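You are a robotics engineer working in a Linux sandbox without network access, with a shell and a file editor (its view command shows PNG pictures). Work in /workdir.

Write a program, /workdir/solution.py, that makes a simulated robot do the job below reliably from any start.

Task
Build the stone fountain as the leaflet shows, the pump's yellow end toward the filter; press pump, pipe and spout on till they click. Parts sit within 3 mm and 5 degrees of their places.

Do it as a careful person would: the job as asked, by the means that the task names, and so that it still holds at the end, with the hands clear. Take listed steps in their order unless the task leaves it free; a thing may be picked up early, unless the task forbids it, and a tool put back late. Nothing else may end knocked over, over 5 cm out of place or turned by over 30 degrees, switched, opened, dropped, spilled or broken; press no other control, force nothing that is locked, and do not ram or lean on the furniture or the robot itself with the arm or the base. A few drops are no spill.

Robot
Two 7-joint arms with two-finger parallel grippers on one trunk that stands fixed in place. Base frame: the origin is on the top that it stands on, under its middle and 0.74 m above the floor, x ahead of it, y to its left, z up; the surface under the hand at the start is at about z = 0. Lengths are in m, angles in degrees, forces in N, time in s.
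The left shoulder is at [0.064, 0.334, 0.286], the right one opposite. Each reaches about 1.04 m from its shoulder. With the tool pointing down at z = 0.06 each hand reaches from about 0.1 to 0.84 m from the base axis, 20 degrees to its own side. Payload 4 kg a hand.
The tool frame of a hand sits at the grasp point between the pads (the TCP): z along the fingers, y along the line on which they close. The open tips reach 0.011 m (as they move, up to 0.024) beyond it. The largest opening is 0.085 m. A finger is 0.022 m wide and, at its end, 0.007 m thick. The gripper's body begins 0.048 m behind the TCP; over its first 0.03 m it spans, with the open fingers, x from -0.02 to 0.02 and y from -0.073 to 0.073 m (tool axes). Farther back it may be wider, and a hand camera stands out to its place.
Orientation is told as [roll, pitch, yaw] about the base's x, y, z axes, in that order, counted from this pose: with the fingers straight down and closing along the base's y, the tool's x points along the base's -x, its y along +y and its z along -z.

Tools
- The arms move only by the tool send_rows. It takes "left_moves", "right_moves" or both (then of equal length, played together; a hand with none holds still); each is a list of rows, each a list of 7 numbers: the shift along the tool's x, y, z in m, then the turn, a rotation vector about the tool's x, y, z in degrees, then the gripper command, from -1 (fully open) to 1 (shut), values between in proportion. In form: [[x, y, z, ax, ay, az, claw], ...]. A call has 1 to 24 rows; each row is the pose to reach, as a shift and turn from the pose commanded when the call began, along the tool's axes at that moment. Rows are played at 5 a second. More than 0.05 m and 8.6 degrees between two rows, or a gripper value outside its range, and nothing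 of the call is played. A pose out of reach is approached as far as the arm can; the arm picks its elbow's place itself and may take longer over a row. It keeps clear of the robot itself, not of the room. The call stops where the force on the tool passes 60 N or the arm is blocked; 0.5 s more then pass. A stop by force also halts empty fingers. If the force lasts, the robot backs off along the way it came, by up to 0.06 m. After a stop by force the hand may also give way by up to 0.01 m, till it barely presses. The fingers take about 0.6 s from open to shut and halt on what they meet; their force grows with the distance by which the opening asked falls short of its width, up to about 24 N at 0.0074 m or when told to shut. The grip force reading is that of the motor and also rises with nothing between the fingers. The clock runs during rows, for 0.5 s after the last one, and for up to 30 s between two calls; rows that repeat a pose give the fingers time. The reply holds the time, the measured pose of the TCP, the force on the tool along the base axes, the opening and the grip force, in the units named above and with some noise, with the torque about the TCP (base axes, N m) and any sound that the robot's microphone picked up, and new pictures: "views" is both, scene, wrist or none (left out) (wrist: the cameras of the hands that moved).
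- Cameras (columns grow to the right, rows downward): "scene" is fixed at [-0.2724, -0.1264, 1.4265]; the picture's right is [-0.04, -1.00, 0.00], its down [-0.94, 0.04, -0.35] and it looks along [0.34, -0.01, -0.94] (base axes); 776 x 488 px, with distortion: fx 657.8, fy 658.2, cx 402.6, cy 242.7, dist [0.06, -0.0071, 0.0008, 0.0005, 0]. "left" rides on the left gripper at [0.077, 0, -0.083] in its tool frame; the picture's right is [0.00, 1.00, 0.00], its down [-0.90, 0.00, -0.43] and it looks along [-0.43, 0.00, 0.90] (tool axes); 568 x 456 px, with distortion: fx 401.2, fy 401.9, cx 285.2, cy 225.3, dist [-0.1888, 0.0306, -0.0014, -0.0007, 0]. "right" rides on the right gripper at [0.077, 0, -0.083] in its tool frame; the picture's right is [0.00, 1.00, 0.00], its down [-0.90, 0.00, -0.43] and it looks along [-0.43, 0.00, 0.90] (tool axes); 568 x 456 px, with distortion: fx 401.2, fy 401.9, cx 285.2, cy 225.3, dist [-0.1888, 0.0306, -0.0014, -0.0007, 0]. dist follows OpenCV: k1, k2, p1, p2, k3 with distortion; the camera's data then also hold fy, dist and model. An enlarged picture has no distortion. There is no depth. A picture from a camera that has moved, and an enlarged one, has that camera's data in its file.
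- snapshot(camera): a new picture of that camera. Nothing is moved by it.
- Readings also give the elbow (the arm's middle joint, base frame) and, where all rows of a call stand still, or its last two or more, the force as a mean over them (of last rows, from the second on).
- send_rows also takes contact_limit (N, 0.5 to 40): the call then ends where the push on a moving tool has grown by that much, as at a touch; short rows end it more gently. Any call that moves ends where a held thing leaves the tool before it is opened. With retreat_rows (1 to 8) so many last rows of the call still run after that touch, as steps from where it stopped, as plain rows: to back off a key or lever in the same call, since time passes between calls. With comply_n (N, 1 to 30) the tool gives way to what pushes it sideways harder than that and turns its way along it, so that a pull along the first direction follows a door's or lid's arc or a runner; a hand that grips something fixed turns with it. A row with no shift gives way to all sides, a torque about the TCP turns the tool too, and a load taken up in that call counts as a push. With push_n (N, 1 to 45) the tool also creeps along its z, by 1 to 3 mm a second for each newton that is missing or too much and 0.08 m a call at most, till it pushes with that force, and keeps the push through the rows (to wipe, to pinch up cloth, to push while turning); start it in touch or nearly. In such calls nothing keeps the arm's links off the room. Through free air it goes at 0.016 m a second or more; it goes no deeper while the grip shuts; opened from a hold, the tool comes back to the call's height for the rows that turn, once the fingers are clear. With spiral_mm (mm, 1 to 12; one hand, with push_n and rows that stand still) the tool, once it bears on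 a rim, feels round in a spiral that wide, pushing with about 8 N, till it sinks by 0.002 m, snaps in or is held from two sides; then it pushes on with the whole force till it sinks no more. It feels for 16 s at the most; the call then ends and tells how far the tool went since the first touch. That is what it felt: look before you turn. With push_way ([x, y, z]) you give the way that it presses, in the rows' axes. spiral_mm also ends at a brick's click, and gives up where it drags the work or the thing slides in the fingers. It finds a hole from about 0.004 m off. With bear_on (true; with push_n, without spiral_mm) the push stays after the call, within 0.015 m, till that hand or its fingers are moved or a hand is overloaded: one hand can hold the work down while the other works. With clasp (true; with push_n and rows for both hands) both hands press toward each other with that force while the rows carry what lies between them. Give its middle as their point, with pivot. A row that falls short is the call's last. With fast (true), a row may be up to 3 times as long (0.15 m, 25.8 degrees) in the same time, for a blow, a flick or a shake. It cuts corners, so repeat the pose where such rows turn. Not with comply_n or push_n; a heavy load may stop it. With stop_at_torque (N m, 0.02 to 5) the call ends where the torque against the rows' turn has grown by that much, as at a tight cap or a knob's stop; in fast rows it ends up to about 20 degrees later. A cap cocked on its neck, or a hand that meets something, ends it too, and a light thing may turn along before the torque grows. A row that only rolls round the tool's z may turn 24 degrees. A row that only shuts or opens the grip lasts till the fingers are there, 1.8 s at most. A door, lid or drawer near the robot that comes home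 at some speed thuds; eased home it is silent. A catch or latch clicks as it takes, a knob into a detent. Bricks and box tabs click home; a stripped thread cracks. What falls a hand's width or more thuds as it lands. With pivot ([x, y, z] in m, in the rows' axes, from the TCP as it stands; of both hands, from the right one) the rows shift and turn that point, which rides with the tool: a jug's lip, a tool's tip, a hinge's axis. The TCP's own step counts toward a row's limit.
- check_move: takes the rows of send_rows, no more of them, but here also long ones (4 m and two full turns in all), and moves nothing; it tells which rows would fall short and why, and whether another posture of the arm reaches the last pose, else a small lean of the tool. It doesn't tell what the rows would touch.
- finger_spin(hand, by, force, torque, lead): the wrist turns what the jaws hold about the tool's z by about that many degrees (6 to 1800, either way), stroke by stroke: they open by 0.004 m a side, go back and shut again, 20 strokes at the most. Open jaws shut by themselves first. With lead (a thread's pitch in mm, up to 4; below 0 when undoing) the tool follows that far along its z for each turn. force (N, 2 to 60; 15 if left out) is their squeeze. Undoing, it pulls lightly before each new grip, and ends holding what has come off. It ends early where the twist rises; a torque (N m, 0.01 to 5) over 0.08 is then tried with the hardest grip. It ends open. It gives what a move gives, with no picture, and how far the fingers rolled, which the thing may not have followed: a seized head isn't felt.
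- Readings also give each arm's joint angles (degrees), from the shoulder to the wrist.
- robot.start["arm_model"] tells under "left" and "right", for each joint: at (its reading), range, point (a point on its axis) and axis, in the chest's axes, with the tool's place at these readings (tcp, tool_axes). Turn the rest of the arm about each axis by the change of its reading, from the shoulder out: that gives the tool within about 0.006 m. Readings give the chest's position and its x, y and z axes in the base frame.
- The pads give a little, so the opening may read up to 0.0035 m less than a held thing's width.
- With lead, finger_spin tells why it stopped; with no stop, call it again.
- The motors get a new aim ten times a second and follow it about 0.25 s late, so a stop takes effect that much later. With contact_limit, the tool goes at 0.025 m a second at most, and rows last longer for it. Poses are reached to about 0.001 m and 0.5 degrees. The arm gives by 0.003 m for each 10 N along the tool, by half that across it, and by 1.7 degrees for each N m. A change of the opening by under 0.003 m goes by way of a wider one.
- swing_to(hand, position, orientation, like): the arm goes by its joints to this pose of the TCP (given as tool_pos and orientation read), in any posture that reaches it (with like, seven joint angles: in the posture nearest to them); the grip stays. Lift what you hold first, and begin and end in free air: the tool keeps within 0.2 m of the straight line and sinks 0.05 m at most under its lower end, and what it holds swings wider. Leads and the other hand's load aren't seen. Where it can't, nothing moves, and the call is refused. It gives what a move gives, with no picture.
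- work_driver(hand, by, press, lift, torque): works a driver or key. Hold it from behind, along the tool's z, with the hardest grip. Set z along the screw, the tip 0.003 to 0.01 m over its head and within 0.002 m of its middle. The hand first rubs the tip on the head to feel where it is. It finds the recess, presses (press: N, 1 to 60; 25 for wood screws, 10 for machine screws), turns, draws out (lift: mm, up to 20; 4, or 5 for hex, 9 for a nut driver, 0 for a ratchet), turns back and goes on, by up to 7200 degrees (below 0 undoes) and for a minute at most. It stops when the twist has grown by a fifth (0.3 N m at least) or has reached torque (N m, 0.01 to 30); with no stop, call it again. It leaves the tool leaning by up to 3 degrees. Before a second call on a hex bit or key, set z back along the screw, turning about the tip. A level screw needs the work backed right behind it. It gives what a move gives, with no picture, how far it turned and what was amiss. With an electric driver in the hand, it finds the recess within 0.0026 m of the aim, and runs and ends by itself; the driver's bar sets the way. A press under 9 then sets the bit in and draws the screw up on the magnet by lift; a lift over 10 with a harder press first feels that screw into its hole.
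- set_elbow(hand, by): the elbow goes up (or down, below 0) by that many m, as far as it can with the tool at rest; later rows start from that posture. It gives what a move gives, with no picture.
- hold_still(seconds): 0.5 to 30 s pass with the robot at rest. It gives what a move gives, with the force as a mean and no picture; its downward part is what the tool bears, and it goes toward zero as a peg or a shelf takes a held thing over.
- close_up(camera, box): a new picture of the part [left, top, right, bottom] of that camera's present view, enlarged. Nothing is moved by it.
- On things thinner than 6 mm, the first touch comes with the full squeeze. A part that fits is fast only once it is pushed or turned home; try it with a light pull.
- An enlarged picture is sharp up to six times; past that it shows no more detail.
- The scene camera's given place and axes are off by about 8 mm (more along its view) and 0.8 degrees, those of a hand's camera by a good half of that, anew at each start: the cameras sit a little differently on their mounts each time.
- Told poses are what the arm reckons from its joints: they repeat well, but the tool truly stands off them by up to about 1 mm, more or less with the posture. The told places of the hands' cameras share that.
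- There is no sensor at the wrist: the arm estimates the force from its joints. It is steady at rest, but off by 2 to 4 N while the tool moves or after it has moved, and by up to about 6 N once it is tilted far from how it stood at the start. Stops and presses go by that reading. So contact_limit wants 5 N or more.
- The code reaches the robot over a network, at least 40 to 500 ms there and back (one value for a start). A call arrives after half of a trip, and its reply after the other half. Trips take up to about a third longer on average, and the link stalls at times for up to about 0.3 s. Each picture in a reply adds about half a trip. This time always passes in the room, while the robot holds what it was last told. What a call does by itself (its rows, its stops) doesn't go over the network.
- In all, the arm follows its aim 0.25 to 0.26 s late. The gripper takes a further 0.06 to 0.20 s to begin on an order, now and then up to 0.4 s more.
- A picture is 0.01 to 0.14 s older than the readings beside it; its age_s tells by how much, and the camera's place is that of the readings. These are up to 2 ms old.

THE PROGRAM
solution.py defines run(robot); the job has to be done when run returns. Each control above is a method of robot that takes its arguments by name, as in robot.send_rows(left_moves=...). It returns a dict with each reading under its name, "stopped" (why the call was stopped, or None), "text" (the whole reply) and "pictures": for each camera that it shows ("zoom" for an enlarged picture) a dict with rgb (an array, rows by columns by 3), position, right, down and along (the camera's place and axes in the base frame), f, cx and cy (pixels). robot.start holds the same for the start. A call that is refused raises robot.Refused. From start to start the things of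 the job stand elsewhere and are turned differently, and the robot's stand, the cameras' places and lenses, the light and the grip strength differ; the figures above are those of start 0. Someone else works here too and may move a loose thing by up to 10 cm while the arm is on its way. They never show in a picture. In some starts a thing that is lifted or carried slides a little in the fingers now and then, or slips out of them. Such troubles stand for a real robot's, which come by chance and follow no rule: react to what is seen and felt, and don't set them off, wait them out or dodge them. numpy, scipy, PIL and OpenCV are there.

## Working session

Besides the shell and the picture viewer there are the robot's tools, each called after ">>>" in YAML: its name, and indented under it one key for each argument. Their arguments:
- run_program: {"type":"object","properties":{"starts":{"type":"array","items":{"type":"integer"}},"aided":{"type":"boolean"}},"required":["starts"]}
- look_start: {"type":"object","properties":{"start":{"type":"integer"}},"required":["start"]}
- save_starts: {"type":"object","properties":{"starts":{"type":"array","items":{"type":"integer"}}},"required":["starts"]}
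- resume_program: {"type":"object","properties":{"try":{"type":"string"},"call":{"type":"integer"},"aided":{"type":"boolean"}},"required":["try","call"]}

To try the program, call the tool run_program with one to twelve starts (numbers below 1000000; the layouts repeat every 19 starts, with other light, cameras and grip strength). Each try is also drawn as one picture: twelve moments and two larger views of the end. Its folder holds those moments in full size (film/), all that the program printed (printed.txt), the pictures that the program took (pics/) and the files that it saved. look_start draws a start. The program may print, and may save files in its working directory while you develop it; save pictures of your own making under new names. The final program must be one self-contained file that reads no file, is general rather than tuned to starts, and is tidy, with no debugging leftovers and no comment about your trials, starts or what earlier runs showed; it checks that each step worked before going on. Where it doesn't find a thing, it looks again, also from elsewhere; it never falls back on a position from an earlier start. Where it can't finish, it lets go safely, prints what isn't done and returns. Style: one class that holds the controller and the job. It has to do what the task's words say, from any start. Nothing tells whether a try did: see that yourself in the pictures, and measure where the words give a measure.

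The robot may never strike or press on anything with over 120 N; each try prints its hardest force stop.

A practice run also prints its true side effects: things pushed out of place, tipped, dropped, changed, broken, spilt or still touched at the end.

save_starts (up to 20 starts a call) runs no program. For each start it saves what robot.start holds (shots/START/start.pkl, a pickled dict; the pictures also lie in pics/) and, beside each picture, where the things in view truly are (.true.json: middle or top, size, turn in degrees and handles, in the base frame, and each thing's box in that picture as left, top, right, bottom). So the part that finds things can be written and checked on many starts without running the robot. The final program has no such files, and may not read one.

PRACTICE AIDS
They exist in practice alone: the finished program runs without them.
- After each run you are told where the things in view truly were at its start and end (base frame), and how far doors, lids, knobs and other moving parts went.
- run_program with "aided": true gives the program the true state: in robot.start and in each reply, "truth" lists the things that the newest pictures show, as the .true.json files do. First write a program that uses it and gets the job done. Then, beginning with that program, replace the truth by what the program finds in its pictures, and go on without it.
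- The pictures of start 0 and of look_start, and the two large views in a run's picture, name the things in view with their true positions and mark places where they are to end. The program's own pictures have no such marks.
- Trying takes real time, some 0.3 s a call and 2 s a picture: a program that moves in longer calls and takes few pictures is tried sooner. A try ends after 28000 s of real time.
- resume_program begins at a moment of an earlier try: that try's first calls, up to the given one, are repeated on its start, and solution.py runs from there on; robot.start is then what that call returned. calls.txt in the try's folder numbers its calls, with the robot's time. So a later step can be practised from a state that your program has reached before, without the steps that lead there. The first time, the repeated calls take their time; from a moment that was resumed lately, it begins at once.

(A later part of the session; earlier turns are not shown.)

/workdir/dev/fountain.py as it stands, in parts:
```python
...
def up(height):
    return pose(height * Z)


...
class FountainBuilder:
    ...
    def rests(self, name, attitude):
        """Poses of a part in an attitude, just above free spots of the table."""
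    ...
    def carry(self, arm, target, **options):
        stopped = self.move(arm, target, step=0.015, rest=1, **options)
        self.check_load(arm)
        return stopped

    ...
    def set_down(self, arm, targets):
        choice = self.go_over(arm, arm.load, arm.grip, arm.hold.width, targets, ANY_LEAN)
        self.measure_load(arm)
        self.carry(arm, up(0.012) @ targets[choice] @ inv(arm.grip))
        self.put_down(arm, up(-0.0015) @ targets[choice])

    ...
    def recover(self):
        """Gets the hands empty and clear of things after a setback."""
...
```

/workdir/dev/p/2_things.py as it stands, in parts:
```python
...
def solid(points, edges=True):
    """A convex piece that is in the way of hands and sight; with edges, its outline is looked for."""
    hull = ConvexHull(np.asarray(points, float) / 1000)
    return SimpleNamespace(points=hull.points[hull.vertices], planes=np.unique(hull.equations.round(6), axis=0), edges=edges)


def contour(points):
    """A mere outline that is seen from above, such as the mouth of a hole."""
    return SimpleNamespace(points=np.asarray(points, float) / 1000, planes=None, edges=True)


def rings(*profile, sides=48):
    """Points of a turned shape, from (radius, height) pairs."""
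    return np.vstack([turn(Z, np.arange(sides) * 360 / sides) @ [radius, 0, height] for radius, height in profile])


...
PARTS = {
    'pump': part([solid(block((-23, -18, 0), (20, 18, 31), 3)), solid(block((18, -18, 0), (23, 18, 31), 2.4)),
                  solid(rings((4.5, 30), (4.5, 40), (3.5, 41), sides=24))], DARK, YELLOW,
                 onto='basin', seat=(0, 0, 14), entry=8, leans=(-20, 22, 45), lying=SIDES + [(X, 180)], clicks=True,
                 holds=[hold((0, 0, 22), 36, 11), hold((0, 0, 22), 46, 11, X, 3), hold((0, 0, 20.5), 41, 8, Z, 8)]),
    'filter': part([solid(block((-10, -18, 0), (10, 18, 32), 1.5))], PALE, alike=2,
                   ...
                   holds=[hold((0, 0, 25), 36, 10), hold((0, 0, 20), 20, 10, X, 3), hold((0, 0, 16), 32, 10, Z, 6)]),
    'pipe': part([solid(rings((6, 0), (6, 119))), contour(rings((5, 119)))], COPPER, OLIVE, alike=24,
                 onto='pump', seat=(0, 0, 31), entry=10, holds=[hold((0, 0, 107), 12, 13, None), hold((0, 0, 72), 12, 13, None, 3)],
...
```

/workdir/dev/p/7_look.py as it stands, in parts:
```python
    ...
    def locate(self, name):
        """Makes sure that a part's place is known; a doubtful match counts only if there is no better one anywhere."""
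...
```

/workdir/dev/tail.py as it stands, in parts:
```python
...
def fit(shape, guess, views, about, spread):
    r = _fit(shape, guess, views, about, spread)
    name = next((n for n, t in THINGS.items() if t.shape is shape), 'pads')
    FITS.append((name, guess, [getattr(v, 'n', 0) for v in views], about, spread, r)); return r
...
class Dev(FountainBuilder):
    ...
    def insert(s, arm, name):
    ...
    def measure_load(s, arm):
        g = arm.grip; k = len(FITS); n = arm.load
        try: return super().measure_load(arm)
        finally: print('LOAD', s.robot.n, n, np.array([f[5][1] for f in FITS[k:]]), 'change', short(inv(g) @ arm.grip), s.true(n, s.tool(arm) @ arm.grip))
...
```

```bash
cd /workdir && head -c 29000 dev/p/8_job.py
```

```text
    # Planning

    def seats(self, name):
        """All poses that count as a part's place in the fountain."""
        item = PARTS[name]
        return level(self.places[item.onto]) @ item.seat @ like_turns(item)

    def rise(self, name, frame):
        """How far above a pose of a part the hand is clear of what guides the part there."""
        item = PARTS[name]
        offset = apply(inv(self.seats(name)[0]) @ frame, item.middle) - item.middle
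        return max(item.entry + 0.035 - offset[2] if norm(offset[:2]) < 0.012 else 0, 0.03)

    def rests(self, name, attitude):
        """Poses of a part in an attitude, just above free spots of the table."""
        item = PARTS[name]
        spots = self.random.uniform((0.16, -0.5, 0.02), (0.5, 0.4, 0.02), (400, 3))
        radius = norm(item.hull - item.middle, axis=1).max() + 0.02
        room = self.table_space(name, spots, radius)
        frames = np.array([pose(spot, turn(Z, self.random.uniform(0, 360)) @ attitude @ turn(Z, roll * item.round)) @ pose(-item.middle)
                           for spot, roll in product(spots[np.argsort(-room)[:20]], (0, 180, 0))])
        frames[:, 2, 3] += 0.002 - apply(frames, item.hull)[..., 2].min(1)
        return frames

    def transfers(self, name, frame, targets, leans):
        """Ways to take a part at a pose and bring it to one of the targets, the cheapest first."""
        found = [leg for each in handholds(PARTS[name], frame) for leg in self.transfers_by(name, *each, targets, leans)]
        return sorted(found, key=lambda leg: leg.cost)

    def transfers_by(self, name, place, frame, targets, leans):
        """Yields the best transfers, for each arm, in which a part is held at one place."""
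        tools, width = grips(PARTS[name], place, frame), place.gape
        hands = inv(frame) @ tools
        if PARTS[name].round:
            hands[:, :3] = turn(Z, np.degrees(np.arctan2(hands[:, 0, 1], hands[:, 1, 1]))) @ hands[:, :3]
        costs = awkwardness(targets[:, None] @ hands, leans) + awkwardness(tools, ANY_LEAN) + place.cost
        likely = np.isfinite(costs).any(0)
        if not likely.any():
            return
        tools, hands = tools[likely], hands[likely]
        way_costs, ways = self.ways_out(name, frame, tools, width)
        costs = costs[:, likely] + way_costs + self.random.uniform(0, 0.2 + self.setbacks / 2, len(tools))
        likely = cheapest(costs.min(0), 100)
        tools, hands, ways, costs = tools[likely], hands[likely], ways[likely], costs[:, likely]
        for arm in self.arms if len(tools) else ():
            pick_costs, tops = self.stances(arm, tools, max(self.rise(name, frame), HOVER) * ways, width, name)
            total = costs + pick_costs
            end, pick = np.unravel_index(cheapest((total + self.random.uniform(0, 1, total.shape)).ravel(), 200), total.shape)
            if len(end):
                end_costs, end_tops = self.stances(arm, targets[end] @ hands[pick], self.rise(name, targets[0]) * Z, width, name)
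                total = total[end, pick] + end_costs + np.abs(end_tops - tops[pick]).max(1) / 100
                for best in cheapest(total, 30):
                    k = pick[best]
                    yield SimpleNamespace(cost=total[best], arm=arm, hold=place, frame=tools[k] @ inv(hands[k]), tool=tools[k],
                                          way=ways[k], joints=tops[k], target=targets[end[best]], direct=False)

    def itinerary(self, name, frame, stops):
        """The first leg of the best way to bring a part to its seat with so many stops on the table, or None."""
        item, plans = PARTS[name], []
        if not stops:
            return next(iter(self.transfers(name, frame, self.seats(name), item.leans)), None)
        attitudes = [each for each in item.attitudes[name == 'pipe':] if tilt(each) < tilt(frame) + 45]
        if name in STONES and tilt(frame) > 90:
            attitudes = [turn(Y, 65), turn(Y, -65)] + attitudes
        for attitude in attitudes:
            legs = self.transfers(name, frame, self.rests(name, attitude), ANY_LEAN)
            for leg in sorted({leg.target.tobytes(): leg for leg in legs[::-1]}.values(), key=lambda leg: leg.cost)[:4]:
                # What is put down leaning by less than 70 degrees falls flat.
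                settled = level(leg.target * [[1], [1], [0], [1]]) if tilt(attitude) < 70 else up(-0.002) @ leg.target
                onward = self.itinerary(name, settled, stops - 1)
                if onward:
                    leg.cost += onward.cost
                    plans.append(leg)
                    if onward.cost < 12 * stops:
                        return leg
        return min(plans, key=lambda plan: plan.cost, default=None)

    def plan(self, name):
        """Which hand takes a part and how, and whether it brings it to its seat or first to a better place for a new grip."""
        plans, frame = [], self.grounded(name)
        for stops in range(4):
            plan = self.itinerary(name, frame, stops)
            if plan:
                plan.direct = not stops
                plans.append(plan)
            if len(plans) > 1 or (plans and plans[0].cost < 18 * (stops + 1)):
                break
        for place, lying in [] if plans else handholds(PARTS[name], frame):
            plans += self.transfers_by(name, nip(place), lying, self.rests(name, lying[:3, :3]), ANY_LEAN)
        return min(plans, key=lambda plan: plan.cost, default=None)

    def grounded(self, name):
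        """A part's pose, raised by as much as it was seen sunk into what it lies on."""
        lifts = np.linspace(0, 0.004, 9)
        points = apply(self.places[name], PARTS[name].hull) + lifts[:, None, None] * Z
        sunk = norm(np.minimum(np.minimum(self.free_space(name, points), points[..., 2]), 0), axis=1)
        return up(lifts[(sunk + 0.7 * lifts).argmin()]) @ self.places[name]

    def slides(self, name):
        """Shifts and twists along which a part can slide, those first after which most grips have room."""
        item, frame = PARTS[name], self.places[name]
        middle, points = pose(apply(frame, item.middle)), apply(up(0.002) @ frame, [*item.hull[::len(item.hull) // 60], *item.inside])
        changes = self.random.uniform(-1, 1, (300, 6)) * [0.06, 0.06, 0, 0, 0, 1] * self.random.uniform(0.3, 1, (300, 1))
        paths = np.array([[middle @ nudge(share * change) @ inv(middle) for share in (0, 0.25, 0.5, 0.75, 1)] for change in changes])
        overlap = np.maximum(-self.table_space(name, apply(paths, points)), 0).max(2)
        gaps = []
        for place, lying in handholds(item, frame):
            tools, balls = grips(item, nip(place), lying), hand_balls(nip(place).gape)
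            tools = paths[:, -2:, None] @ tools[cheapest(awkwardness(tools, ANY_LEAN), 34)[::3]]
            gaps.append(self.free_space(name, apply(tools, balls[:, :3]), balls[:, 3]).min(3))
        room = np.exp(np.minimum(np.concatenate(gaps, 2), 0.005) / 0.005).mean((1, 2))
        return paths[np.argsort(600 * (overlap.max(1) - overlap[:, 0]) + 0.3 * np.abs(changes[:, 5]) - np.log(room))[:10], -1]

    # Taking a part

    def slide_free(self, name):
        """Sets the finger tips on a part that leaves no room for a grip, and draws it to where there is more."""
        points, width = apply(self.places[name], PARTS[name].hull), 0.01
        top = pose((*apply(self.places[name], PARTS[name].middle)[:2], points[:, 2].max() + 0.008))
        tools = np.array([top @ pose(axes=turn(Z, yaw) @ TOOL_DOWN @ turn(Y, lean)) @ up(-tip_reach(width))
                          for yaw, lean in product(range(0, 360, 15), (0, 15, -15, 35, -30))])
        way_costs, ways = self.ways_out(name, self.places[name], tools, width)
        for slide in self.slides(name):
            options = [(arm, *self.stances(arm, tools, HOVER * ways, width, name)) for arm in self.arms]
            costs = [each + self.stances(arm, slide @ tools, HOVER * Z, width, name)[0] + way_costs + np.abs(lean_of(tools)) / 5
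                     for arm, each, _ in options]
            side, choice = np.unravel_index(np.argmin(costs), np.shape(costs))
            if np.isfinite(costs[side][choice]):
                arm, _, tops = options[side]
                self.park(self.other(arm))
                self.travel(arm, tops[choice])
                self.lose(name, slide @ top)
                arm.width = width
                self.move(arm, tools[choice], rest=1, contact_limit=10)
                press = {'push_n': 1500 * PARTS[name].squeeze, 'push_way': (-arm.aim[2, :3]).tolist()}
                self.move(arm, arm.aim, rest=8, **press)
                self.move(arm, slide @ arm.aim, step=0.004, **press)
                return self.recover()
        self.lose(name, top)
        raise RuntimeError(f'no hand gets at the {name}')

    def approach(self, name, plan):
        """Brings a hand down round a part, looking at each stage; raises if the part is not where the plan has it."""
        arm, tool, width = plan.arm, plan.tool, plan.hold.gape
        self.places[name] = plan.frame
        self.park(self.other(arm))
        self.travel(arm, plan.joints)
        for height in (0.03, 0, None):
            view = self.look(arm)
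            self.survey(view, name, half_hidden_turns(name) if height else yaws([0]))
            if name not in self.places:
                self.lose(name, plan.frame)
                raise RuntimeError(f'the {name} has gone from its place')
            if name in STONES and height and name not in self.fallen:
                self.patterns[name] = mottling(PARTS[name], view, self.places[name])
            planned, tool = tool, self.places[name] @ inv(plan.frame) @ plan.tool
            if height is None:
                break
            if apart(planned, tool)[0] > 0.015 or not self.can_reach(arm, tool, width, name, margin=-0.002):
                raise RuntimeError(f'the {name} is not where the hand went')
            arm.width = width
            self.move(arm, shifted(tool, height * plan.way), rest=1, contact_limit=10)
        if apart(self.tool(arm), tool)[0] > 0.004:
            raise RuntimeError(f'the fingers are not round the {name}')

    def pick(self, name, plan):
        """Takes a part and lifts it clear; one that slides toward the finger tips is put back for a new grip."""
        arm = plan.arm
        self.approach(name, plan)
        frame = self.places.pop(name)
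        grip = inv(self.tool(arm)) @ frame
        self.set_fingers(arm, plan.hold.width - PARTS[name].squeeze)
        arm.load, arm.grip, arm.hold = name, grip, plan.hold
        self.clicked.discard(name)
        self.check_load(arm)
        rise = self.rise(name, frame)
        if self.carry(arm, shifted(arm.aim, rise * Z if rise > 0.04 or plan.way[2] > 0.99 else 0.05 * plan.way)):
            raise RuntimeError(f'the {name} does not come up')
        self.measure_load(arm)
        if norm(apply(arm.grip, arm.hold.point) - apply(grip, arm.hold.point)) > max(arm.hold.sink, 0.006):
            self.put_down(arm, frame)
            raise RuntimeError(f'the {name} slid in the fingers')

    def measure_load(self, arm):
        """Sees how the part sits in the fingers now."""
        item, tool = PARTS[arm.load], self.tool(arm)
        guess = tool @ arm.grip
        view = self.look(arm, apply(guess, block(item.hull.min(0) - 0.006, item.hull.max(0) + 0.006)))
        about = pose(apply(guess, arm.hold.point), tool[:3, :3])
        frame, support = fit(item.shape, guess, [view], about, (1, 1, 1, 0.5, 1, 1.5))
        for spread in (4, 1, 4, 1, 6, 3), (7, 2, 7, 3, 15, 5):
            moved, moved_support = fit(item.shape, guess, [view], about, spread)
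            if moved_support > support + 0.04:
                frame, support = moved, moved_support
        if support < 0.35:
            raise RuntimeError(f'the {arm.load} sits askew in the fingers')
        arm.grip = inv(tool) @ frame

    def carry(self, arm, target, **options):
        stopped = self.move(arm, target, step=0.015, rest=1, **options)
        self.check_load(arm)
        return stopped

    # Putting a part in

    def go_over(self, arm, name, grip, width, targets, leans):
        """Travels to above one of these poses for a part, if possible one that it can rest in; returns which one."""
        tools = targets @ inv(grip)
        costs, tops = self.stances(arm, tools, self.rise(name, targets[0]) * Z, width + PLAY, name)
        costs += awkwardness(tools, leans) + 50 * norm(targets[:, None, 2, :3] - np.array(PARTS[name].attitudes)[:, 2], axis=2).min(1)
        if np.isinf(costs.min()):
            raise RuntimeError(f'the {name} cannot be put there as it is held')
        self.travel(arm, tops[costs.argmin()])
        return costs.argmin()

    def sight(self, arm, name, tool):
        """Measures the thing that a part goes onto, from two sides of the tool pose that will put it there."""
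        item = PARTS[name]
        base, known = THINGS[item.onto], self.places[item.onto]
        size = {'basin': 0.03, 'pump': 0.025, 'pipe': 0.009}[item.onto]
        mouth = apply(known @ item.seat, rings((size, item.entry), sides=24))
        views = self.look_from_sides(arm, up(item.entry + 0.025) @ tool, mouth, base.shape)
        about, turning = pose(mouth.mean(0)), 0.01 if base.alike > 2 else 2.5
        frame, support = fit(base.shape, known, views, about, (3, 3, 2, 0.2, 0.2, turning))
        if support < 0.4:
            self.basin_in_doubt = True
            raise RuntimeError(f'the {item.onto} is not where it was')
        self.shift_fountain(level(frame @ inv(known) @ about) @ inv(about))

    def lower(self, arm, tool):
        """Goes down gently to a tool pose, or till the load bears; returns how far above it the hand is."""
        for _ in range(4):
            height = self.tool(arm)[2, 3]
            if not self.carry(arm, up(-0.002) @ tool, contact_limit=8) or self.tool(arm)[2, 3] > height - 0.001:
                break
            if self.tool(arm)[2, 3] < tool[2, 3] + 0.002:
                break
        return self.tool(arm)[2, 3] - tool[2, 3]

    def slip_on(self, arm, item, seat):
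        """Lines the held part up over its seat, lowers it, and presses it on if it is to click; returns whether it is home."""
        self.carry(arm, up(item.entry + 0.018) @ seat @ inv(arm.grip))
        self.measure_load(arm)
        home, trim = seat @ inv(arm.grip), np.zeros(3)
        for height in (0.011, 0.007, 0.003):
            wanted = up(item.entry + height) @ home
            if self.carry(arm, pose(trim) @ wanted, contact_limit=8):
                return False
            trim += 0.8 * (wanted - self.tool(arm))[:3, 3]
        if item.clicks:
            arm.width = arm.hold.width - 0.008
        height = self.lower(arm, pose(trim * [1, 1, 0]) @ home)
        if height > item.entry - 0.003:
            self.move(arm, arm.aim, rest=2, push_n=8, spiral_mm=3, push_way=(-arm.aim[2, :3]).tolist())
            height = self.lower(arm, up(home[2, 3] - arm.aim[2, 3]) @ arm.aim)
        if height > 0.004:
            self.measure_load(arm)
            height = (self.tool(arm) @ arm.grip - seat)[2, 3]
        for force in (12, 20):
            if item.clicks and arm.load not in self.clicked and height < 0.005:
                self.carry(arm, up(-0.008) @ arm.aim, contact_limit=force)
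        return arm.load in self.clicked if item.clicks else height < min(0.005 + 0.01 * self.setbacks, item.entry / 2)

    def insert(self, arm, name):
        item = PARTS[name]
        choice = self.go_over(arm, name, arm.grip, arm.hold.width, self.seats(name), item.leans)
        for _ in range(3):
            self.measure_load(arm)
            if name != 'cover':
                self.sight(arm, name, self.seats(name)[choice] @ inv(arm.grip))
            if self.slip_on(arm, item, self.seats(name)[choice]):
                return self.let_go(arm)
            self.carry(arm, up(self.rise(name, self.tool(arm) @ arm.grip)) @ arm.aim)
        raise RuntimeError(f'the {name} does not go home')

    def set_down(self, arm, targets):
        choice = self.go_over(arm, arm.load, arm.grip, arm.hold.width, targets, ANY_LEAN)
        self.measure_load(arm)
        self.carry(arm, up(0.012) @ targets[choice] @ inv(arm.grip))
        self.put_down(arm, up(-0.0015) @ targets[choice])

    def put_down(self, arm, frame):
        self.carry(arm, frame @ inv(arm.grip), contact_limit=8)
        self.let_go(arm)

    def let_go(self, arm):
        """Opens the fingers, draws the hand back, and sees whether the part has stayed as it was put."""
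        name, item, frame, arm.load = arm.load, PARTS[arm.load], self.tool(arm) @ arm.grip, None
        self.set_fingers(arm, arm.hold.width + PLAY)
        if name in STONES and 30 < tilt(frame) < 150:
            self.move(arm, arm.aim @ up(-0.05), step=0.005)
        self.move(arm, up(0.04) @ arm.aim, step=0.01)
        arm.width = OPEN
        self.move(arm, up(0.03) @ arm.aim, rest=2)
        view = self.look(arm, apply(frame, block(item.hull.min(0) - 0.01, item.hull.max(0) + 0.01)))
        self.places[name], support = fit(item.shape, frame, [view], pose(apply(frame, item.middle)), (2, 2, 1, 1, 1, 4))
        if support < 0.35:
            self.lose(name, frame)

    def is_home(self, name):
        """Whether a part, as last seen, sits in its place, and has clicked if it should."""
        item, frame, seats = PARTS[name], self.places[name], self.seats(name)
        offset = (frame - seats[0])[:3, 3]
        if item.clicks:
            return name in self.clicked and norm(offset) < 0.008 and apart(seats, frame)[1].min() < 12
        return norm(offset[:2]) < 0.003 and abs(offset[2]) < 0.004 and tilt(frame) < 4 and apart(seats, level(frame))[1].min() < 3.3

    def inspect(self, names):
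        """Sees whether these built parts still sit as they should; the first that does not is struck off, with those after it."""
        views = self.look_down(self.places['basin'][:3, 3], 0.07, self.places[names[-1]][2, 3])
        for name in names if views else ():
            item, seat = PARTS[name], self.seats(name)[0]
            (_, stayed), (frame, moved) = (fit(item.shape, seat, views, seat, (1.5, 1.5, 1, 0.1, 0.1, angle)) for angle in (0.7, 15))
            if stayed < 0.3 or (moved > stayed + 0.05 and apart(frame, seat)[1] > 4):
                del self.built[self.built.index(name):]
                self.lose(name, seat)
                raise RuntimeError(f'the {name} has been knocked out of place')

    # The job

    def recover(self):
        """Gets the hands empty and clear of things after a setback."""
        for arm in self.arms:
            if not arm.load and arm.width < OPEN:
                self.set_fingers(arm, arm.width + PLAY)
            over_basin = apart(self.places['basin'], self.tool(arm) * [[1], [1], [0], [1]])[0] < 0.12
            height = (0.22 if over_basin else 0.05 if arm.load else 0.15) - self.tool(arm)[2, 3]
            for share in (1, 0.6, 0.3):
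                if height > 0.005 and (share < 0.5 or self.can_reach(arm, up(share * height) @ arm.aim, arm.width, 'pipe', -0.003)):
                    self.carry(arm, up(share * height) @ arm.aim)
                    break
            if arm.load:
                attitudes = PARTS[arm.load].attitudes[arm.load == 'pipe':] + [(self.tool(arm) @ arm.grip)[:3, :3]]
                self.set_down(arm, np.vstack([self.rests(arm.load, each) for each in attitudes]))
            if arm.width < OPEN:
                self.set_fingers(arm, OPEN)

    def advance(self, name):
        """Takes a part one step toward its place."""
        plan = self.plan(name)
        if not plan:
            return self.slide_free(name)
        arm = plan.arm
        if name in ('cover', 'spout') and plan.direct:
            self.inspect(['filter'] if name == 'cover' else STONES)
        if name == 'cover' and plan.direct:
            # The cover hides the pipe from the hand that carries it, so that hand looks first.
            grip = inv(plan.tool) @ plan.frame
            self.park(self.other(arm))
            choice = self.go_over(arm, name, grip, plan.hold.width, self.seats(name), PARTS[name].leans)
            self.sight(arm, name, self.seats(name)[choice] @ inv(grip))
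        self.pick(name, plan)
        if plan.direct:
            self.insert(arm, name)
        else:
            self.set_down(arm, plan.target[None])

    def take_off(self, name):
        """Lifts a stone off the pipe and lays it on the table."""
        plans = self.transfers(name, self.grounded(name), self.rests(name, np.eye(3)), ANY_LEAN)
        if not plans:
            raise RuntimeError(f'the {name} cannot be taken off')
        self.pick(name, plans[0])
        self.set_down(plans[0].arm, plans[0].target[None])

    def work_on(self, name):
        """Does the next thing that is needed for a part to be in its place."""
        if self.setbacks:
            self.recover()
        if self.basin_in_doubt:
            self.find_basin()
        self.locate(name)
        on_top = [each for each in STONES if each in self.missing()[1:] and each in self.places
                  and self.rise(each, self.places[each]) > 0.04]
        if self.is_home(name):
            self.places[name], self.setbacks = self.seats(name)[0], 0
            self.built.append(name)
            for arm in self.arms:
                arm.failed = []
        elif on_top:
            self.take_off(on_top[-1])
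        else:
            self.advance(name)

    def assemble(self):
        """Works on the first part that is missing, through setbacks, till all are in or one has had too many tries."""
        tries = dict.fromkeys(PARTS, 0)
        while self.missing() and max(tries.values()) < 30:
            name = self.missing()[0]
            tries[name] += 1
            try:
                self.work_on(name)
            except (RuntimeError, self.robot.Refused) as setback:
                self.setbacks += 1
                print(f'setback: {setback}')
                for arm in self.arms:
                    if not arm.parked:
                        arm.failed.append(arm.goal)

    def attempt(self, step, *arguments):
        """Takes a step, up to three times; returns whether it worked."""
        for _ in range(3):
            try:
                step(*arguments)
                return True
            except (RuntimeError, self.robot.Refused) as setback:
                print(f'setback: {setback}')
        return False

    def build(self):
        if self.attempt(self.get_ready):
            self.assemble()
            self.attempt(self.recover)
        for arm in self.arms:
            self.attempt(self.park, arm)
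        print(f'not put in: {", ".join(self.missing())}' if self.missing() else 'the fountain is built')


def run(robot):
    FountainBuilder(robot).build()
```

```bash
cd /workdir && cat mk.sh mkd.sh lg.sh && cat dev/tail.py
```

```text
#!/bin/bash
cd /workdir; cat dev/p/[1-9]*.py > dev/fountain.py
if [ "$1" = final ]; then cp dev/fountain.py solution.py; else cat dev/fountain.py dev/debug.py $1 > solution.py; fi
python3 -m py_compile solution.py && wc -l dev/fountain.py
#!/bin/bash
# mkd.sh 'python expr for DROP'
cd /workdir; ./mk.sh dev/tail.py; echo "DROP.update($1)" >> solution.py
#!/bin/bash
# lg.sh RUN : short log of setbacks
grep -E "^(DROP|INSPECT|SLIDE|setback|EXAMINE|EXC|PLAN.*(staged|cost [0-9][0-9])|HOME.*False [0-9]\.|HOME.*False [0-9][0-9]\.|[A-Za-z]*Error|not put)" /workdir/runs/$1/log.txt | sed 's/setback: the //; s/is not between the fingers/fell/' | cut -c1-130 | uniq -c | sed 's/^ *1 //' | head -${2:-40}
_fit = fit
FITS = []
def fit(shape, guess, views, about, spread):
    r = _fit(shape, guess, views, about, spread)
    name = next((n for n, t in THINGS.items() if t.shape is shape), 'pads')
    FITS.append((name, guess, [getattr(v, 'n', 0) for v in views], about, spread, r)); return r
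DROP = {}
class Dev(FountainBuilder):
    left = None; dropped = ()
    def insert(s, arm, name):
        if not hasattr(s, 'dice'): s.dice = np.random.default_rng()
        if name == 'pipe' and DROP.pop('flip', 0):
            s.recover(); s.locate('pipe'); s.places['pipe'] = upended(PARTS['pipe'], s.places['pipe']); PARTS['pipe'].reversible = False
            raise RuntimeError('flip test')
        if DROP.pop('askew ' + name, 0):
            seat = PARTS[name].seat; PARTS[name].seat = seat @ yaws([7])[0]; super().insert(arm, name); PARTS[name].seat = seat; s.places[name] = s.seats(name)[0]; return
        if name not in s.dropped and s.dice.random() < DROP.get(name, 0):
            s.dropped += (name,); s.left = s.dice.uniform(0.05, 0.19)
        return super().insert(arm, name)
    def swing(s, arm, a, b):
        if s.left is not None and arm.load:
            Q = np.linspace(a, b, 30); near = norm(tool_poses(arm, Q)[:, :2, 3] - s.places['basin'][:2, 3], axis=1) < s.left
            if near.any():
                k = near.argmax(); s.left = None; super().swing(arm, a, Q[k]); w = arm.width
                print('DROP', arm.load, s.tool(arm)[:3, 3]); arm.width = arm.hold.width + 0.006
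                s.move(arm, pose(0.04 * unit((s.places['basin'] - arm.aim)[:3, 3] * [1, 1, 0]) + 0.01 * Z) @ arm.aim, step=0.012); s.set_fingers(arm, w); s.check_load(arm)
                return
        return super().swing(arm, a, b)
    def look(s, arm, around=None):
        v = super().look(arm, around); v.n = s.robot.n
        names = {id(t.shape): n for n, t in THINGS.items()}
        s.views[v.n] = (SimpleNamespace(pose=v.pose, f=v.f, centre=v.centre, balls=v.balls) if len(s.views) > 8 else v, dict(why=traceback.extract_stack()[-2].name, hiding=[(names.get(id(sh), sh), F) for sh, F in v.hiding], table=s.table_tint[arm.name if arm else 'scene'],
                                truth={k: t for k, t in s.robot.truth.items() if t['n'] == v.n}, tool=s.tool(arm) if arm else None))
        return v
    def true(s, name, F):
        t = s.robot.truth.get(name)
        if not t or F is None: return ''
        h = THINGS[name].hull; c = apply(F, (h.min(0) + h.max(0)) / 2 * [0, 0, 1]); a = 360 / THINGS[name].alike
        return f"err {(c - t['centre']) * 1000} yaw {(np.degrees(np.arctan2(F[1, 0], F[0, 0])) - t['yaw'] + a / 2) % a - a / 2:.1f} tilt {tilt(F):.1f}/{t['tilt']} foot {t['foot_top_z'][0]}" + ('' if t['n'] >= s.robot.n - 1 else ' (old)')
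    def plan(s, name, *a):
        t = time.process_time(); p = super().plan(name, *a)
        if not p: print('PLAN', name, 'none: staged slide'); return p
        print('PLAN', name, p.arm.name, f'cost {p.cost:.1f} lean {lean_of(p.tool):.0f}', 'direct' if p.direct else 'staged', f'w{p.hold.width*1000:.0f}', p.joints.round(), f'{time.process_time() - t:.1f}s'); return p
    def slide_free(s, name):
        print('SLIDE', s.robot.n, name, short(s.places[name]), 'r', norm((s.places[name] - s.places['basin'])[:2, 3])); return super().slide_free(name)
    def inspect(s, names):
        k = len(FITS)
        try: super().inspect(names)
        finally: print('INSPECT', s.robot.n, [(f[0][:3], round(float(f[5][1]), 2), round(float(apart(f[5][0], f[1])[1]), 1)) for f in FITS[k:]])
    def survey(s, view, wanted=None, *a):
        old = dict(s.places); k = len(FITS); super().survey(view, wanted, *a)
        print('SURVEY', view.n, 'lost', [n for n in old if n not in s.places], 'new', [n for n in s.places if n not in old], 'moved', [n for n in old if n in s.places and apart(old[n], s.places[n])[0] > 0.01],
              *([wanted, np.array([f[5][1] for f in FITS[k:] if f[0] == wanted]), s.true(wanted, s.places.get(wanted))] if wanted else []))
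    def measure_load(s, arm):
        g = arm.grip; k = len(FITS); n = arm.load
        try: return super().measure_load(arm)
        finally: print('LOAD', s.robot.n, n, np.array([f[5][1] for f in FITS[k:]]), 'change', short(inv(g) @ arm.grip), s.true(n, s.tool(arm) @ arm.grip))
    def sight(s, arm, name, *a):
        o = PARTS[name].onto; old = s.places[o]
        try: return super().sight(arm, name, *a)
        finally: print('SIGHT', s.robot.n, o, f'{FITS[-1][5][1]:.2f}', 'change', (s.places[o] - old)[:3, 3] * 1000, s.true(o, s.places[o]))
    def is_home(s, name):
        r = super().is_home(name); d, a = apart(s.seats(name), s.places[name]); print('HOME', name, r, f'{d.min()*1000:.1f}mm {a.min():.1f}deg', s.true(name, s.places[name])); return r
    def examine(s, name, spot):
        r = super().examine(name, spot); print('EXAMINE', s.robot.n, name, spot, f'{r[1]:.2f}', s.true(name, r[0])); return r
    def calibrate(s, arm, views):
        r = super().calibrate(arm, views); print('CAL', arm.name, f'{FITS[-1][5][1]:.2f}', short(arm.mount)); return r
def run(robot):
    import sys
    out = sys.stdout; sys.stdout = open('log.txt', 'w', buffering=1); tap = Tap(robot); b = Dev(tap); b.views = {}
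    try: b.build()
    except Exception: print('EXC', traceback.format_exc()[-700:])
    finally:
        sys.stdout = out
        pickle.dump(({n: dict(d, pose=v.pose, f=v.f, centre=v.centre, balls=v.balls) for n, (v, d) in b.views.items()}, FITS), open('views.pkl', 'wb'))
        print('built', len(b.built) - 1, f'cpu {time.process_time():.0f}', *[l.strip().replace('setback: the ','').replace(' is not between the fingers',' fell')[:80] for l in open('log.txt') if l[0].islower() or 'Error' in l][:12], sep='; ')
```

```bash
cd /workdir && cp -r dev/p /tmp/p_030 && python3 - <<'E'
import sys
sys.path.insert(0,'/workdir'); from sub import sub, cut
sub(2,"[solid(rings((6, 0), (6, 119))), contour(rings((5, 119)))]","[solid(rings((5.85, 0), (5.85, 119))), contour(rings((4.7, 119)))]")
sub(8,"""        for spread in (4, 1, 4, 1, 6, 3), (7, 2, 7, 3, 15, 5):
            moved, moved_support = fit(item.shape, guess, [view], about, spread)
            if moved_support > support + 0.04:
                frame, support = moved, moved_support
""","""        slight, wide = (4, 1, 4, 1, 6, 3), (7, 2, 7, 3, 15, 5)
        for sunk, spread in (0, slight), (0, wide), (0.012, wide), (0.024, wide):
            if not sunk or support < 0.7:
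                moved, moved_support = fit(item.shape, up(-sunk) @ guess, [view], about, spread)
                if moved_support > support + 0.04 + 5 * sunk:
                    frame, support = moved, moved_support
""")
E
python3 - <<'E'
import re
s=open('/workdir/dev/tail.py').read()
s=s.replace("s.recover(); s.locate('pipe'); s.places['pipe'] = upended","s.set_down(arm, s.rests('pipe', PARTS['pipe'].attitudes[1])); s.locate('pipe'); s.places['pipe'] = upended")
open('/workdir/dev/tail.py','w').write(s)
E
cat dev/debug.py; cat dev/t_load.py | head -40
```

```text
# ---- development wrapper: records every call
import pickle, time, traceback
np.set_printoptions(precision=2, suppress=True, linewidth=200)
NAMES = {'fountain basin': 'basin', 'filter block': 'filter', 'basin cover': 'cover', 'large black stone': 'black stone', 'red stone': 'red stone', 'green stone': 'green stone',
         'small white stone': 'white stone', 'cordless pump': 'pump', 'copper pipe': 'pipe', 'copper spout': 'spout', 'leaflet': 'leaflet', 'peg stand': 'stand'}
class Tap:
    def __init__(s, robot):
        s.r = robot; s.start = robot.start; s.Refused = robot.Refused; s.n = 0; s.truth = {}; s.f = open('calls.pkl', 'wb'); s.keep('start', {}, robot.start); s.t = 0
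    def keep(s, name, kw, r):
        if isinstance(r, dict):
            for t in r.get('truth') or []: s.truth[NAMES.get(t['name'], t['name'])] = dict(t, n=s.n)
            r = dict(r, pictures={k: dict(p, rgb=cv2.imencode('.png', p['rgb'])[1]) for k, p in (r.get('pictures') or {}).items()})
        pickle.dump((name, kw, r), s.f); s.f.flush()
    def __getattr__(s, name):
        def call(**kw):
            s.n += 1
            try: r = getattr(s.r, name)(**kw)
            except s.r.Refused as e:
                print(f'  [{s.n}] {name} REFUSED', e); s.keep(name, kw, str(e)); raise
            s.keep(name, kw, r)
            if 'time' in r and 'left_tool_pos' in r:
                h = kw.get('hand') or ('left' if 'left_moves' in kw else 'right')
                opt = {k: v for k, v in kw.items() if k not in ('hand', 'position', 'orientation', 'like', 'left_moves', 'right_moves')}
                ex = f"dq {np.abs(np.subtract(kw['like'], r[h + '_joint angles'])).max():.0f} q {np.round(r[h + '_joint angles']).astype(int)}" if name == 'swing_to' else ''
                more = {k: v for k, v in r.items() if not k.startswith(('left', 'right', 'chest', 'stopped')) and k not in ('text', 'time', 'pictures', 'truth')}
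                print(f"  [{s.n}] t{r['time']:.0f} {name[:5]} {h[0]} {np.multiply(r[h + '_tool_pos'], 1000)} F{r[h + '_contact_force']} o{r[h + '_opening'] * 1000:.1f}/{r[h + '_finger_force']:.0f}", opt or '', ex, (r['stopped'] or '')[:110], more or '')
            return r
        return call
def short(F): return f"{F[:3, 3] * 1000} {Rotation.from_matrix(F[:3, :3]).as_euler('xyz', degrees=True)}"
import sys,glob,re; sys.path.insert(0,'/workdir/dev')
from fake import *
import fountain
for d in sorted(glob.glob('runs/02[89]_*')+glob.glob('runs/030_*')):
    ns=[int(m[1]) for l in open(d+'/log.txt') if (m:=re.match(r'LOAD (\d+) pipe',l))][:1]
    V,F=views(d,ns)
    for n,v in V.items():
        f=[f for f in F if f[2]==[n]][0]; T=v.truth['pipe']; o=[]
        for R,r in ((6,5),(6,4.8),(6,4.65),(5.85,4.7)):
            sh=[solid(rings((R,0),(R,119))),contour(rings((r,119)))]; v.hiding=[h for h in v.hiding if h[0] is not PARTS['pipe'].shape]
            a=[fit(sh,f[1],[v],f[3],sp) for sp in ((1,1,1,.5,1,1.5),(4,1,4,1,6,3))]
            o.append(' '.join(f"{(apply(P,[0,0,.0595])-T['centre'])[2]*1000:.1f}/{s:.2f}" for P,s in a))
        print(d[5:],*o,sep=' | ')
```

```bash
cd /workdir && python3 - <<'E'
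import sys
sys.path.insert(0,'/workdir'); from sub import sub, cut
sub(8,'''    def measure_load(self, arm):
        """Sees how the part sits in the fingers now."""''','''    def measure_load(self, arm, needed=True):
        """Sees how the part sits in the fingers now."""''')
sub(8,"""        if support < 0.35:
            raise RuntimeError(f'the {arm.load} sits askew in the fingers')
        arm.grip = inv(tool) @ frame
""","""        if support > 0.35:
            arm.grip = inv(tool) @ frame
        elif needed:
            raise RuntimeError(f'the {arm.load} sits askew in the fingers')
""")
sub(8,"""        self.measure_load(arm)
        self.carry(arm, up(0.012) @ targets[choice] @ inv(arm.grip))
""","""        self.measure_load(arm, needed=False)
        self.carry(arm, up(0.012) @ targets[choice] @ inv(arm.grip), contact_limit=8)
""")
s=open('/workdir/dev/tail.py').read()
s=s.replace("def measure_load(s, arm):","def measure_load(s, arm, **kw):").replace("super().measure_load(arm)","super().measure_load(arm, **kw)")
open('/workdir/dev/tail.py','w').write(s)
E
./mkd.sh '{"flip":1,"askew green stone":1}'
```

```text
1702 dev/fountain.py
```

>>> run_program:
  starts: [25,26]
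  aided: true

```text
start 25: the program ran to its end; ended at 476 s after 303 calls; force stops 0; side effects: none; picture: runs/031_start25/film.png
truly, at the start (base frame, m): fountain basin middle [0.373, -0.106, 0.032], turned -102.0 degrees; filter block middle [0.199, 0.248, 0.016], turned 106.0 degrees; basin cover middle [0.562, 0.281, 0.01], turned -102.0 degrees; large black stone middle [0.405, -0.506, 0.012], turned -117.0 degrees; red stone middle [0.189, -0.328, 0.011], turned -121.0 degrees; green stone middle [0.294, -0.415, 0.01], turned -175.0 degrees; small white stone middle [0.457, -0.317, 0.009], turned -81.0 degrees; cordless pump middle [0.231, 0.186, 0.021], turned -107.0 degrees; copper pipe middle [0.393, 0.129, 0.071], turned 70.0 degrees; copper spout middle [0.165, -0.068, 0.012], turned -108.0 degrees; leaflet middle [0.621, -0.14, 0.133], turned -90.0 degrees; peg stand middle [0.393, 0.129, 0.015], turned 70.0 degrees
truly, at the end (base frame, m): fountain basin middle [0.373, -0.106, 0.032], turned -102.0 degrees; filter block middle [0.365, -0.147, 0.03], turned -101.0 degrees; basin cover middle [0.373, -0.106, 0.062], turned -102.0 degrees; large black stone middle [0.373, -0.107, 0.083], turned -102.0 degrees; red stone middle [0.374, -0.106, 0.105], turned -76.0 degrees; green stone middle [0.372, -0.107, 0.125], turned -115.0 degrees; small white stone middle [0.373, -0.107, 0.144], turned -92.0 degrees; cordless pump middle [0.373, -0.106, 0.035], turned -101.0 degrees; copper pipe middle [0.373, -0.106, 0.105], turned 153.0 degrees; copper spout middle [0.373, -0.106, 0.167], turned -74.0 degrees
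built; 9; cpu 56; pipe cannot be put there as it is held; the fountain is built

start 26: the program ran to its end; ended at 453 s after 306 calls; force stops 0; side effects: none; picture: runs/031_start26/film.png
truly, at the start (base frame, m): fountain basin middle [0.379, -0.08, 0.032], turned -91.0 degrees; filter block middle [0.138, 0.206, 0.016], turned 77.0 degrees; basin cover middle [0.496, 0.278, 0.01], turned -18.0 degrees; large black stone middle [0.368, -0.335, 0.012], turned -115.0 degrees; red stone middle [0.176, -0.272, 0.011], turned -45.0 degrees; green stone middle [0.203, -0.437, 0.01], turned -111.0 degrees; small white stone middle [0.466, -0.252, 0.009], turned 162.0 degrees; cordless pump middle [0.217, 0.049, 0.021], turned -142.0 degrees; copper pipe middle [0.299, 0.109, 0.071], turned 95.0 degrees; copper spout middle [0.452, -0.354, 0.012], turned 147.0 degrees; peg stand middle [0.299, 0.109, 0.015], turned 95.0 degrees; leaflet middle [0.615, -0.141, 0.133], turned -92.0 degrees
truly, at the end (base frame, m): fountain basin middle [0.379, -0.08, 0.032], turned -91.0 degrees; basin cover middle [0.38, -0.08, 0.062], turned -31.0 degrees; large black stone middle [0.38, -0.08, 0.083], turned -91.0 degrees; red stone middle [0.381, -0.08, 0.105], turned -65.0 degrees; green stone middle [0.38, -0.081, 0.125], turned -104.0 degrees; small white stone middle [0.379, -0.081, 0.144], turned -80.0 degrees; copper pipe middle [0.379, -0.08, 0.105], turned -153.0 degrees; copper spout middle [0.379, -0.08, 0.167], turned -159.0 degrees
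built; 9; cpu 54; pipe cannot be put there as it is held; the fountain is built
```

```bash
cd /workdir && for r in 031_start25 031_start26; do grep -E "^(INSPECT|HOME|setback|PLAN)" runs/$r/log.txt | cut -c1-260; done
```

```text
HOME pump False 323.7mm 7.1deg err [ 0.12  0.12 -0.5 ] yaw -0.9 tilt 0.0/0 foot 0.0
PLAN pump right cost 3.8 lean 8 direct w36 [71. 38. -0. 92. -0. 41.  1.] 0.9s
HOME pump True 0.6mm 0.3deg err [ 0.2   1.06 -0.13] yaw -0.6 tilt 0.3/0 foot 0.014
HOME filter False 427.9mm 28.0deg err [-0.44  0.02  0.  ] yaw 0.4 tilt 0.0/0 foot 0.0
PLAN filter right cost 3.4 lean 15 direct w36 [ 72.  41.  -0.  87. -13.  40.  44.] 1.0s
HOME filter True 0.5mm 0.6deg err [-0.8   1.26 -0.31] yaw -0.5 tilt 0.5/0 foot 0.014
HOME pipe False 237.3mm 5.6deg err [-0.31 -0.08  0.5 ] yaw 2.6 tilt 0.0/0 foot 0.012
PLAN pipe right cost 0.8 lean 15 direct w12 [  62.   43.    0.   64.   14.   78. -113.] 6.9s
setback: the pipe cannot be put there as it is held
HOME pipe False 417.3mm 5.2deg err [-0.93  0.75 -0.11] yaw -1.6 tilt 0.2/0 foot 0.0
PLAN pipe right cost 1.4 lean 15 direct w12 [73. 41. -0. 70.  2. 54. -6.] 5.5s
HOME pipe True 1.4mm 0.5deg err [-0.27  0.72 -1.88] yaw 0.0 tilt 0.1/0 foot 0.045
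HOME cover False 433.2mm 0.3deg err [-0.88  0.69 -0.5 ] yaw 0.2 tilt 0.0/0 foot 0.0
PLAN cover left cost 2.8 lean 36 direct w32 [-14.  50.   0.  82. -34.  70. 134.] 2.2s
INSPECT 127 [('fil', 0.93, 0.1), ('fil', 0.93, 0.1)]
HOME cover True 0.3mm 0.3deg err [-0.19  0.22 -0.18] yaw 0.3 tilt 0.3/0 foot 0.052
HOME black stone False 406.5mm 14.9deg err [-0.6   1.09 -0.5 ] yaw 0.6 tilt 0.0/0 foot 0.0
PLAN black stone right cost 4.4 lean 36 direct w57 [  -2.   39.    0.  110.   41.   55. -145.] 0.1s
HOME black stone True 1.2mm 2.0deg err [-0.47  1.19 -1.11] yaw 0.9 tilt 1.9/0 foot 0.071
HOME red stone False 304.3mm 45.3deg err [-2.29  0.8  -0.35] yaw -0.8 tilt 0.0/0 foot 0.0
PLAN red stone left cost 3.8 lean 29 direct w52 [ 68.  49.  -0.  79. -37.  40.  80.] 0.1s
HOME red stone True 1.0mm 1.6deg err [-0.85  0.27  0.56] yaw -0.2 tilt 1.6/0 foot 0.094
HOME green stone False 339.1mm 54.1deg err [ 2.21 -0.35 -0.15] yaw -0.6 tilt 0.0/0 foot 0.0
PLAN green stone right cost 5.3 lean 22 direct w47 [  20.   35.   45.  121.  -17.   54. -140.] 0.4s
HOME green stone True 0.0mm 0.0deg err [0.62 2.05 0.15] yaw -6.5 tilt 0.0/0 foot 0.115
HOME white stone False 263.9mm 11.3deg err [-0.52  1.38  0.  ] yaw 0.8 tilt 0.0/0 foot 0.0
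PLAN white stone right cost 3.4 lean 22 direct w40 [  19.   32.    0.  114.   33.   43. -125.] 0.6s
HOME white stone True 0.8mm 1.4deg err [ 0.4   1.88 -0.25] yaw 0.2 tilt 1.3/0 foot 0.135
HOME spout False 260.8mm 6.3deg err [ 0.59 -0.07 -0.4 ] yaw 0.2 tilt 0.0/0 foot 0.0
PLAN spout left cost 2.0 lean 15 direct w29 [ 64.  32.   0. 108. -21.  46. 119.] 3.0s
INSPECT 273 [('bla', 0.58, 0.3), ('bla', 0.58, 0.3), ('red', 0.71, 0.4), ('red', 0.71, 0.5), ('gre', 0.79, 6.0), ('gre', 0.79, 6.4), ('whi', 0.8, 0.6), ('whi', 0.8, 0.7)]
HOME spout True 1.4mm 1.1deg err [ 0.07  0.16 -0.1 ] yaw 2.3 tilt 1.1/0 foot 0.155
HOME pump False 209.1mm 51.4deg err [-0.1   0.48 -0.5 ] yaw 0.8 tilt 0.0/0 foot 0.0
PLAN pump left cost 4.1 lean 8 direct w36 [ 53.  21.   0. 127. -15.  32. 101.] 0.8s
HOME pump True 1.0mm 1.2deg err [ 0.64 -0.04 -0.  ] yaw 0.7 tilt 1.1/0 foot 0.014
HOME filter False 407.7mm 14.8deg err [-0.44  1.41  0.  ] yaw -2.6 tilt 0.0/0 foot 0.0
PLAN filter right cost 4.5 lean 22 direct w36 [ 57.  40. -40. 107.  63.  32. -63.] 0.8s
HOME filter True 0.7mm 0.6deg err [ 0.43 -0.11  0.36] yaw -0.1 tilt 0.5/0 foot 0.014
HOME pipe False 208.1mm 5.3deg err [0.52 0.77 0.5 ] yaw -0.5 tilt 0.0/0 foot 0.012
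PLAN pipe right cost 0.5 lean 15 direct w12 [  68.   39.    0.   72.   10.   80. -141.] 6.4s
setback: the pipe cannot be put there as it is held
HOME pipe False 428.0mm 6.0deg err [ 0.34  0.73 -1.08] yaw 0.2 tilt 0.1/0 foot 0.0
PLAN pipe right cost 1.2 lean 8 direct w12 [-16.  25.   0.  99.   8.  52. -59.] 3.3s
HOME pipe True 1.8mm 0.9deg err [ 0.85  0.37 -1.64] yaw 2.4 tilt 0.8/0 foot 0.045
HOME cover False 380.7mm 12.5deg err [ 0.33  0.71 -0.5 ] yaw -0.2 tilt 0.0/0 foot 0.0
PLAN cover left cost 2.9 lean 36 direct w32 [-17.  41.   0. 102. -40.  58. 139.] 2.4s
INSPECT 127 [('fil', 0.91, 0.6), ('fil', 0.91, 0.7)]
HOME cover True 0.3mm 0.4deg err [-0.43  0.47 -0.7 ] yaw 0.5 tilt 0.3/0 foot 0.052
HOME black stone False 264.5mm 23.9deg err [-0.5   0.97 -0.5 ] yaw 0.4 tilt 0.0/0 foot 0.0
PLAN black stone left cost 3.0 lean 36 direct w57 [ 52.  59.  -0.  62. -43.  49.  88.] 0.2s
HOME black stone True 1.4mm 0.4deg err [ 0.65 -0.16 -0.64] yaw 0.2 tilt 0.3/0 foot 0.071
HOME red stone False 297.1mm 19.9deg err [-0.91 -1.55 -0.35] yaw -0.9 tilt 0.0/0 foot 0.0
PLAN red stone right cost 10.0 lean 43 direct w52 [-49.  42. -39. 136.   2.  45. 142.] 0.1s
HOME red stone True 1.0mm 1.2deg err [-0.66 -0.77 -0.04] yaw 0.1 tilt 0.8/0 foot 0.094
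HOME green stone False 414.6mm 1.0deg err [ 0.37  0.45 -0.15] yaw 1.2 tilt 0.0/0 foot 0.0
PLAN green stone left cost 3.7 lean 22 direct w47 [ 74.  63.  -0.  43. -15.  56.  42.] 0.3s
HOME green stone True 0.0mm 0.0deg err [-0.48  1.32  0.15] yaw -6.8 tilt 0.0/0 foot 0.115
HOME white stone False 236.9mm 121.0deg err [ 0.37 -1.87  0.  ] yaw -3.7 tilt 0.0/0 foot 0.0
PLAN white stone right cost 5.5 lean 22 direct w40 [ 58.  32.  49. 130. -45.  14.   3.] 0.5s
HOME white stone True 0.3mm 1.4deg err [0.85 0.94 0.13] yaw -0.5 tilt 1.4/0 foot 0.135
HOME spout False 323.1mm 6.3deg err [-0.14 -0.48 -0.4 ] yaw -4.1 tilt 0.0/0 foot 0.0
PLAN spout right cost 1.5 lean 15 direct w29 [-16.  27.   0. 117. -26.  36. 105.] 3.0s
INSPECT 278 [('bla', 0.49, 0.5), ('bla', 0.49, 0.5), ('red', 0.7, 1.4), ('red', 0.7, 1.5), ('gre', 0.75, 5.8), ('gre', 0.75, 6.3), ('whi', 0.79, 0.6), ('whi', 0.79, 0.8)]
HOME spout True 0.3mm 2.6deg err [ 0.77  0.16 -1.15] yaw -4.2 tilt 0.4/0 foot 0.155
```

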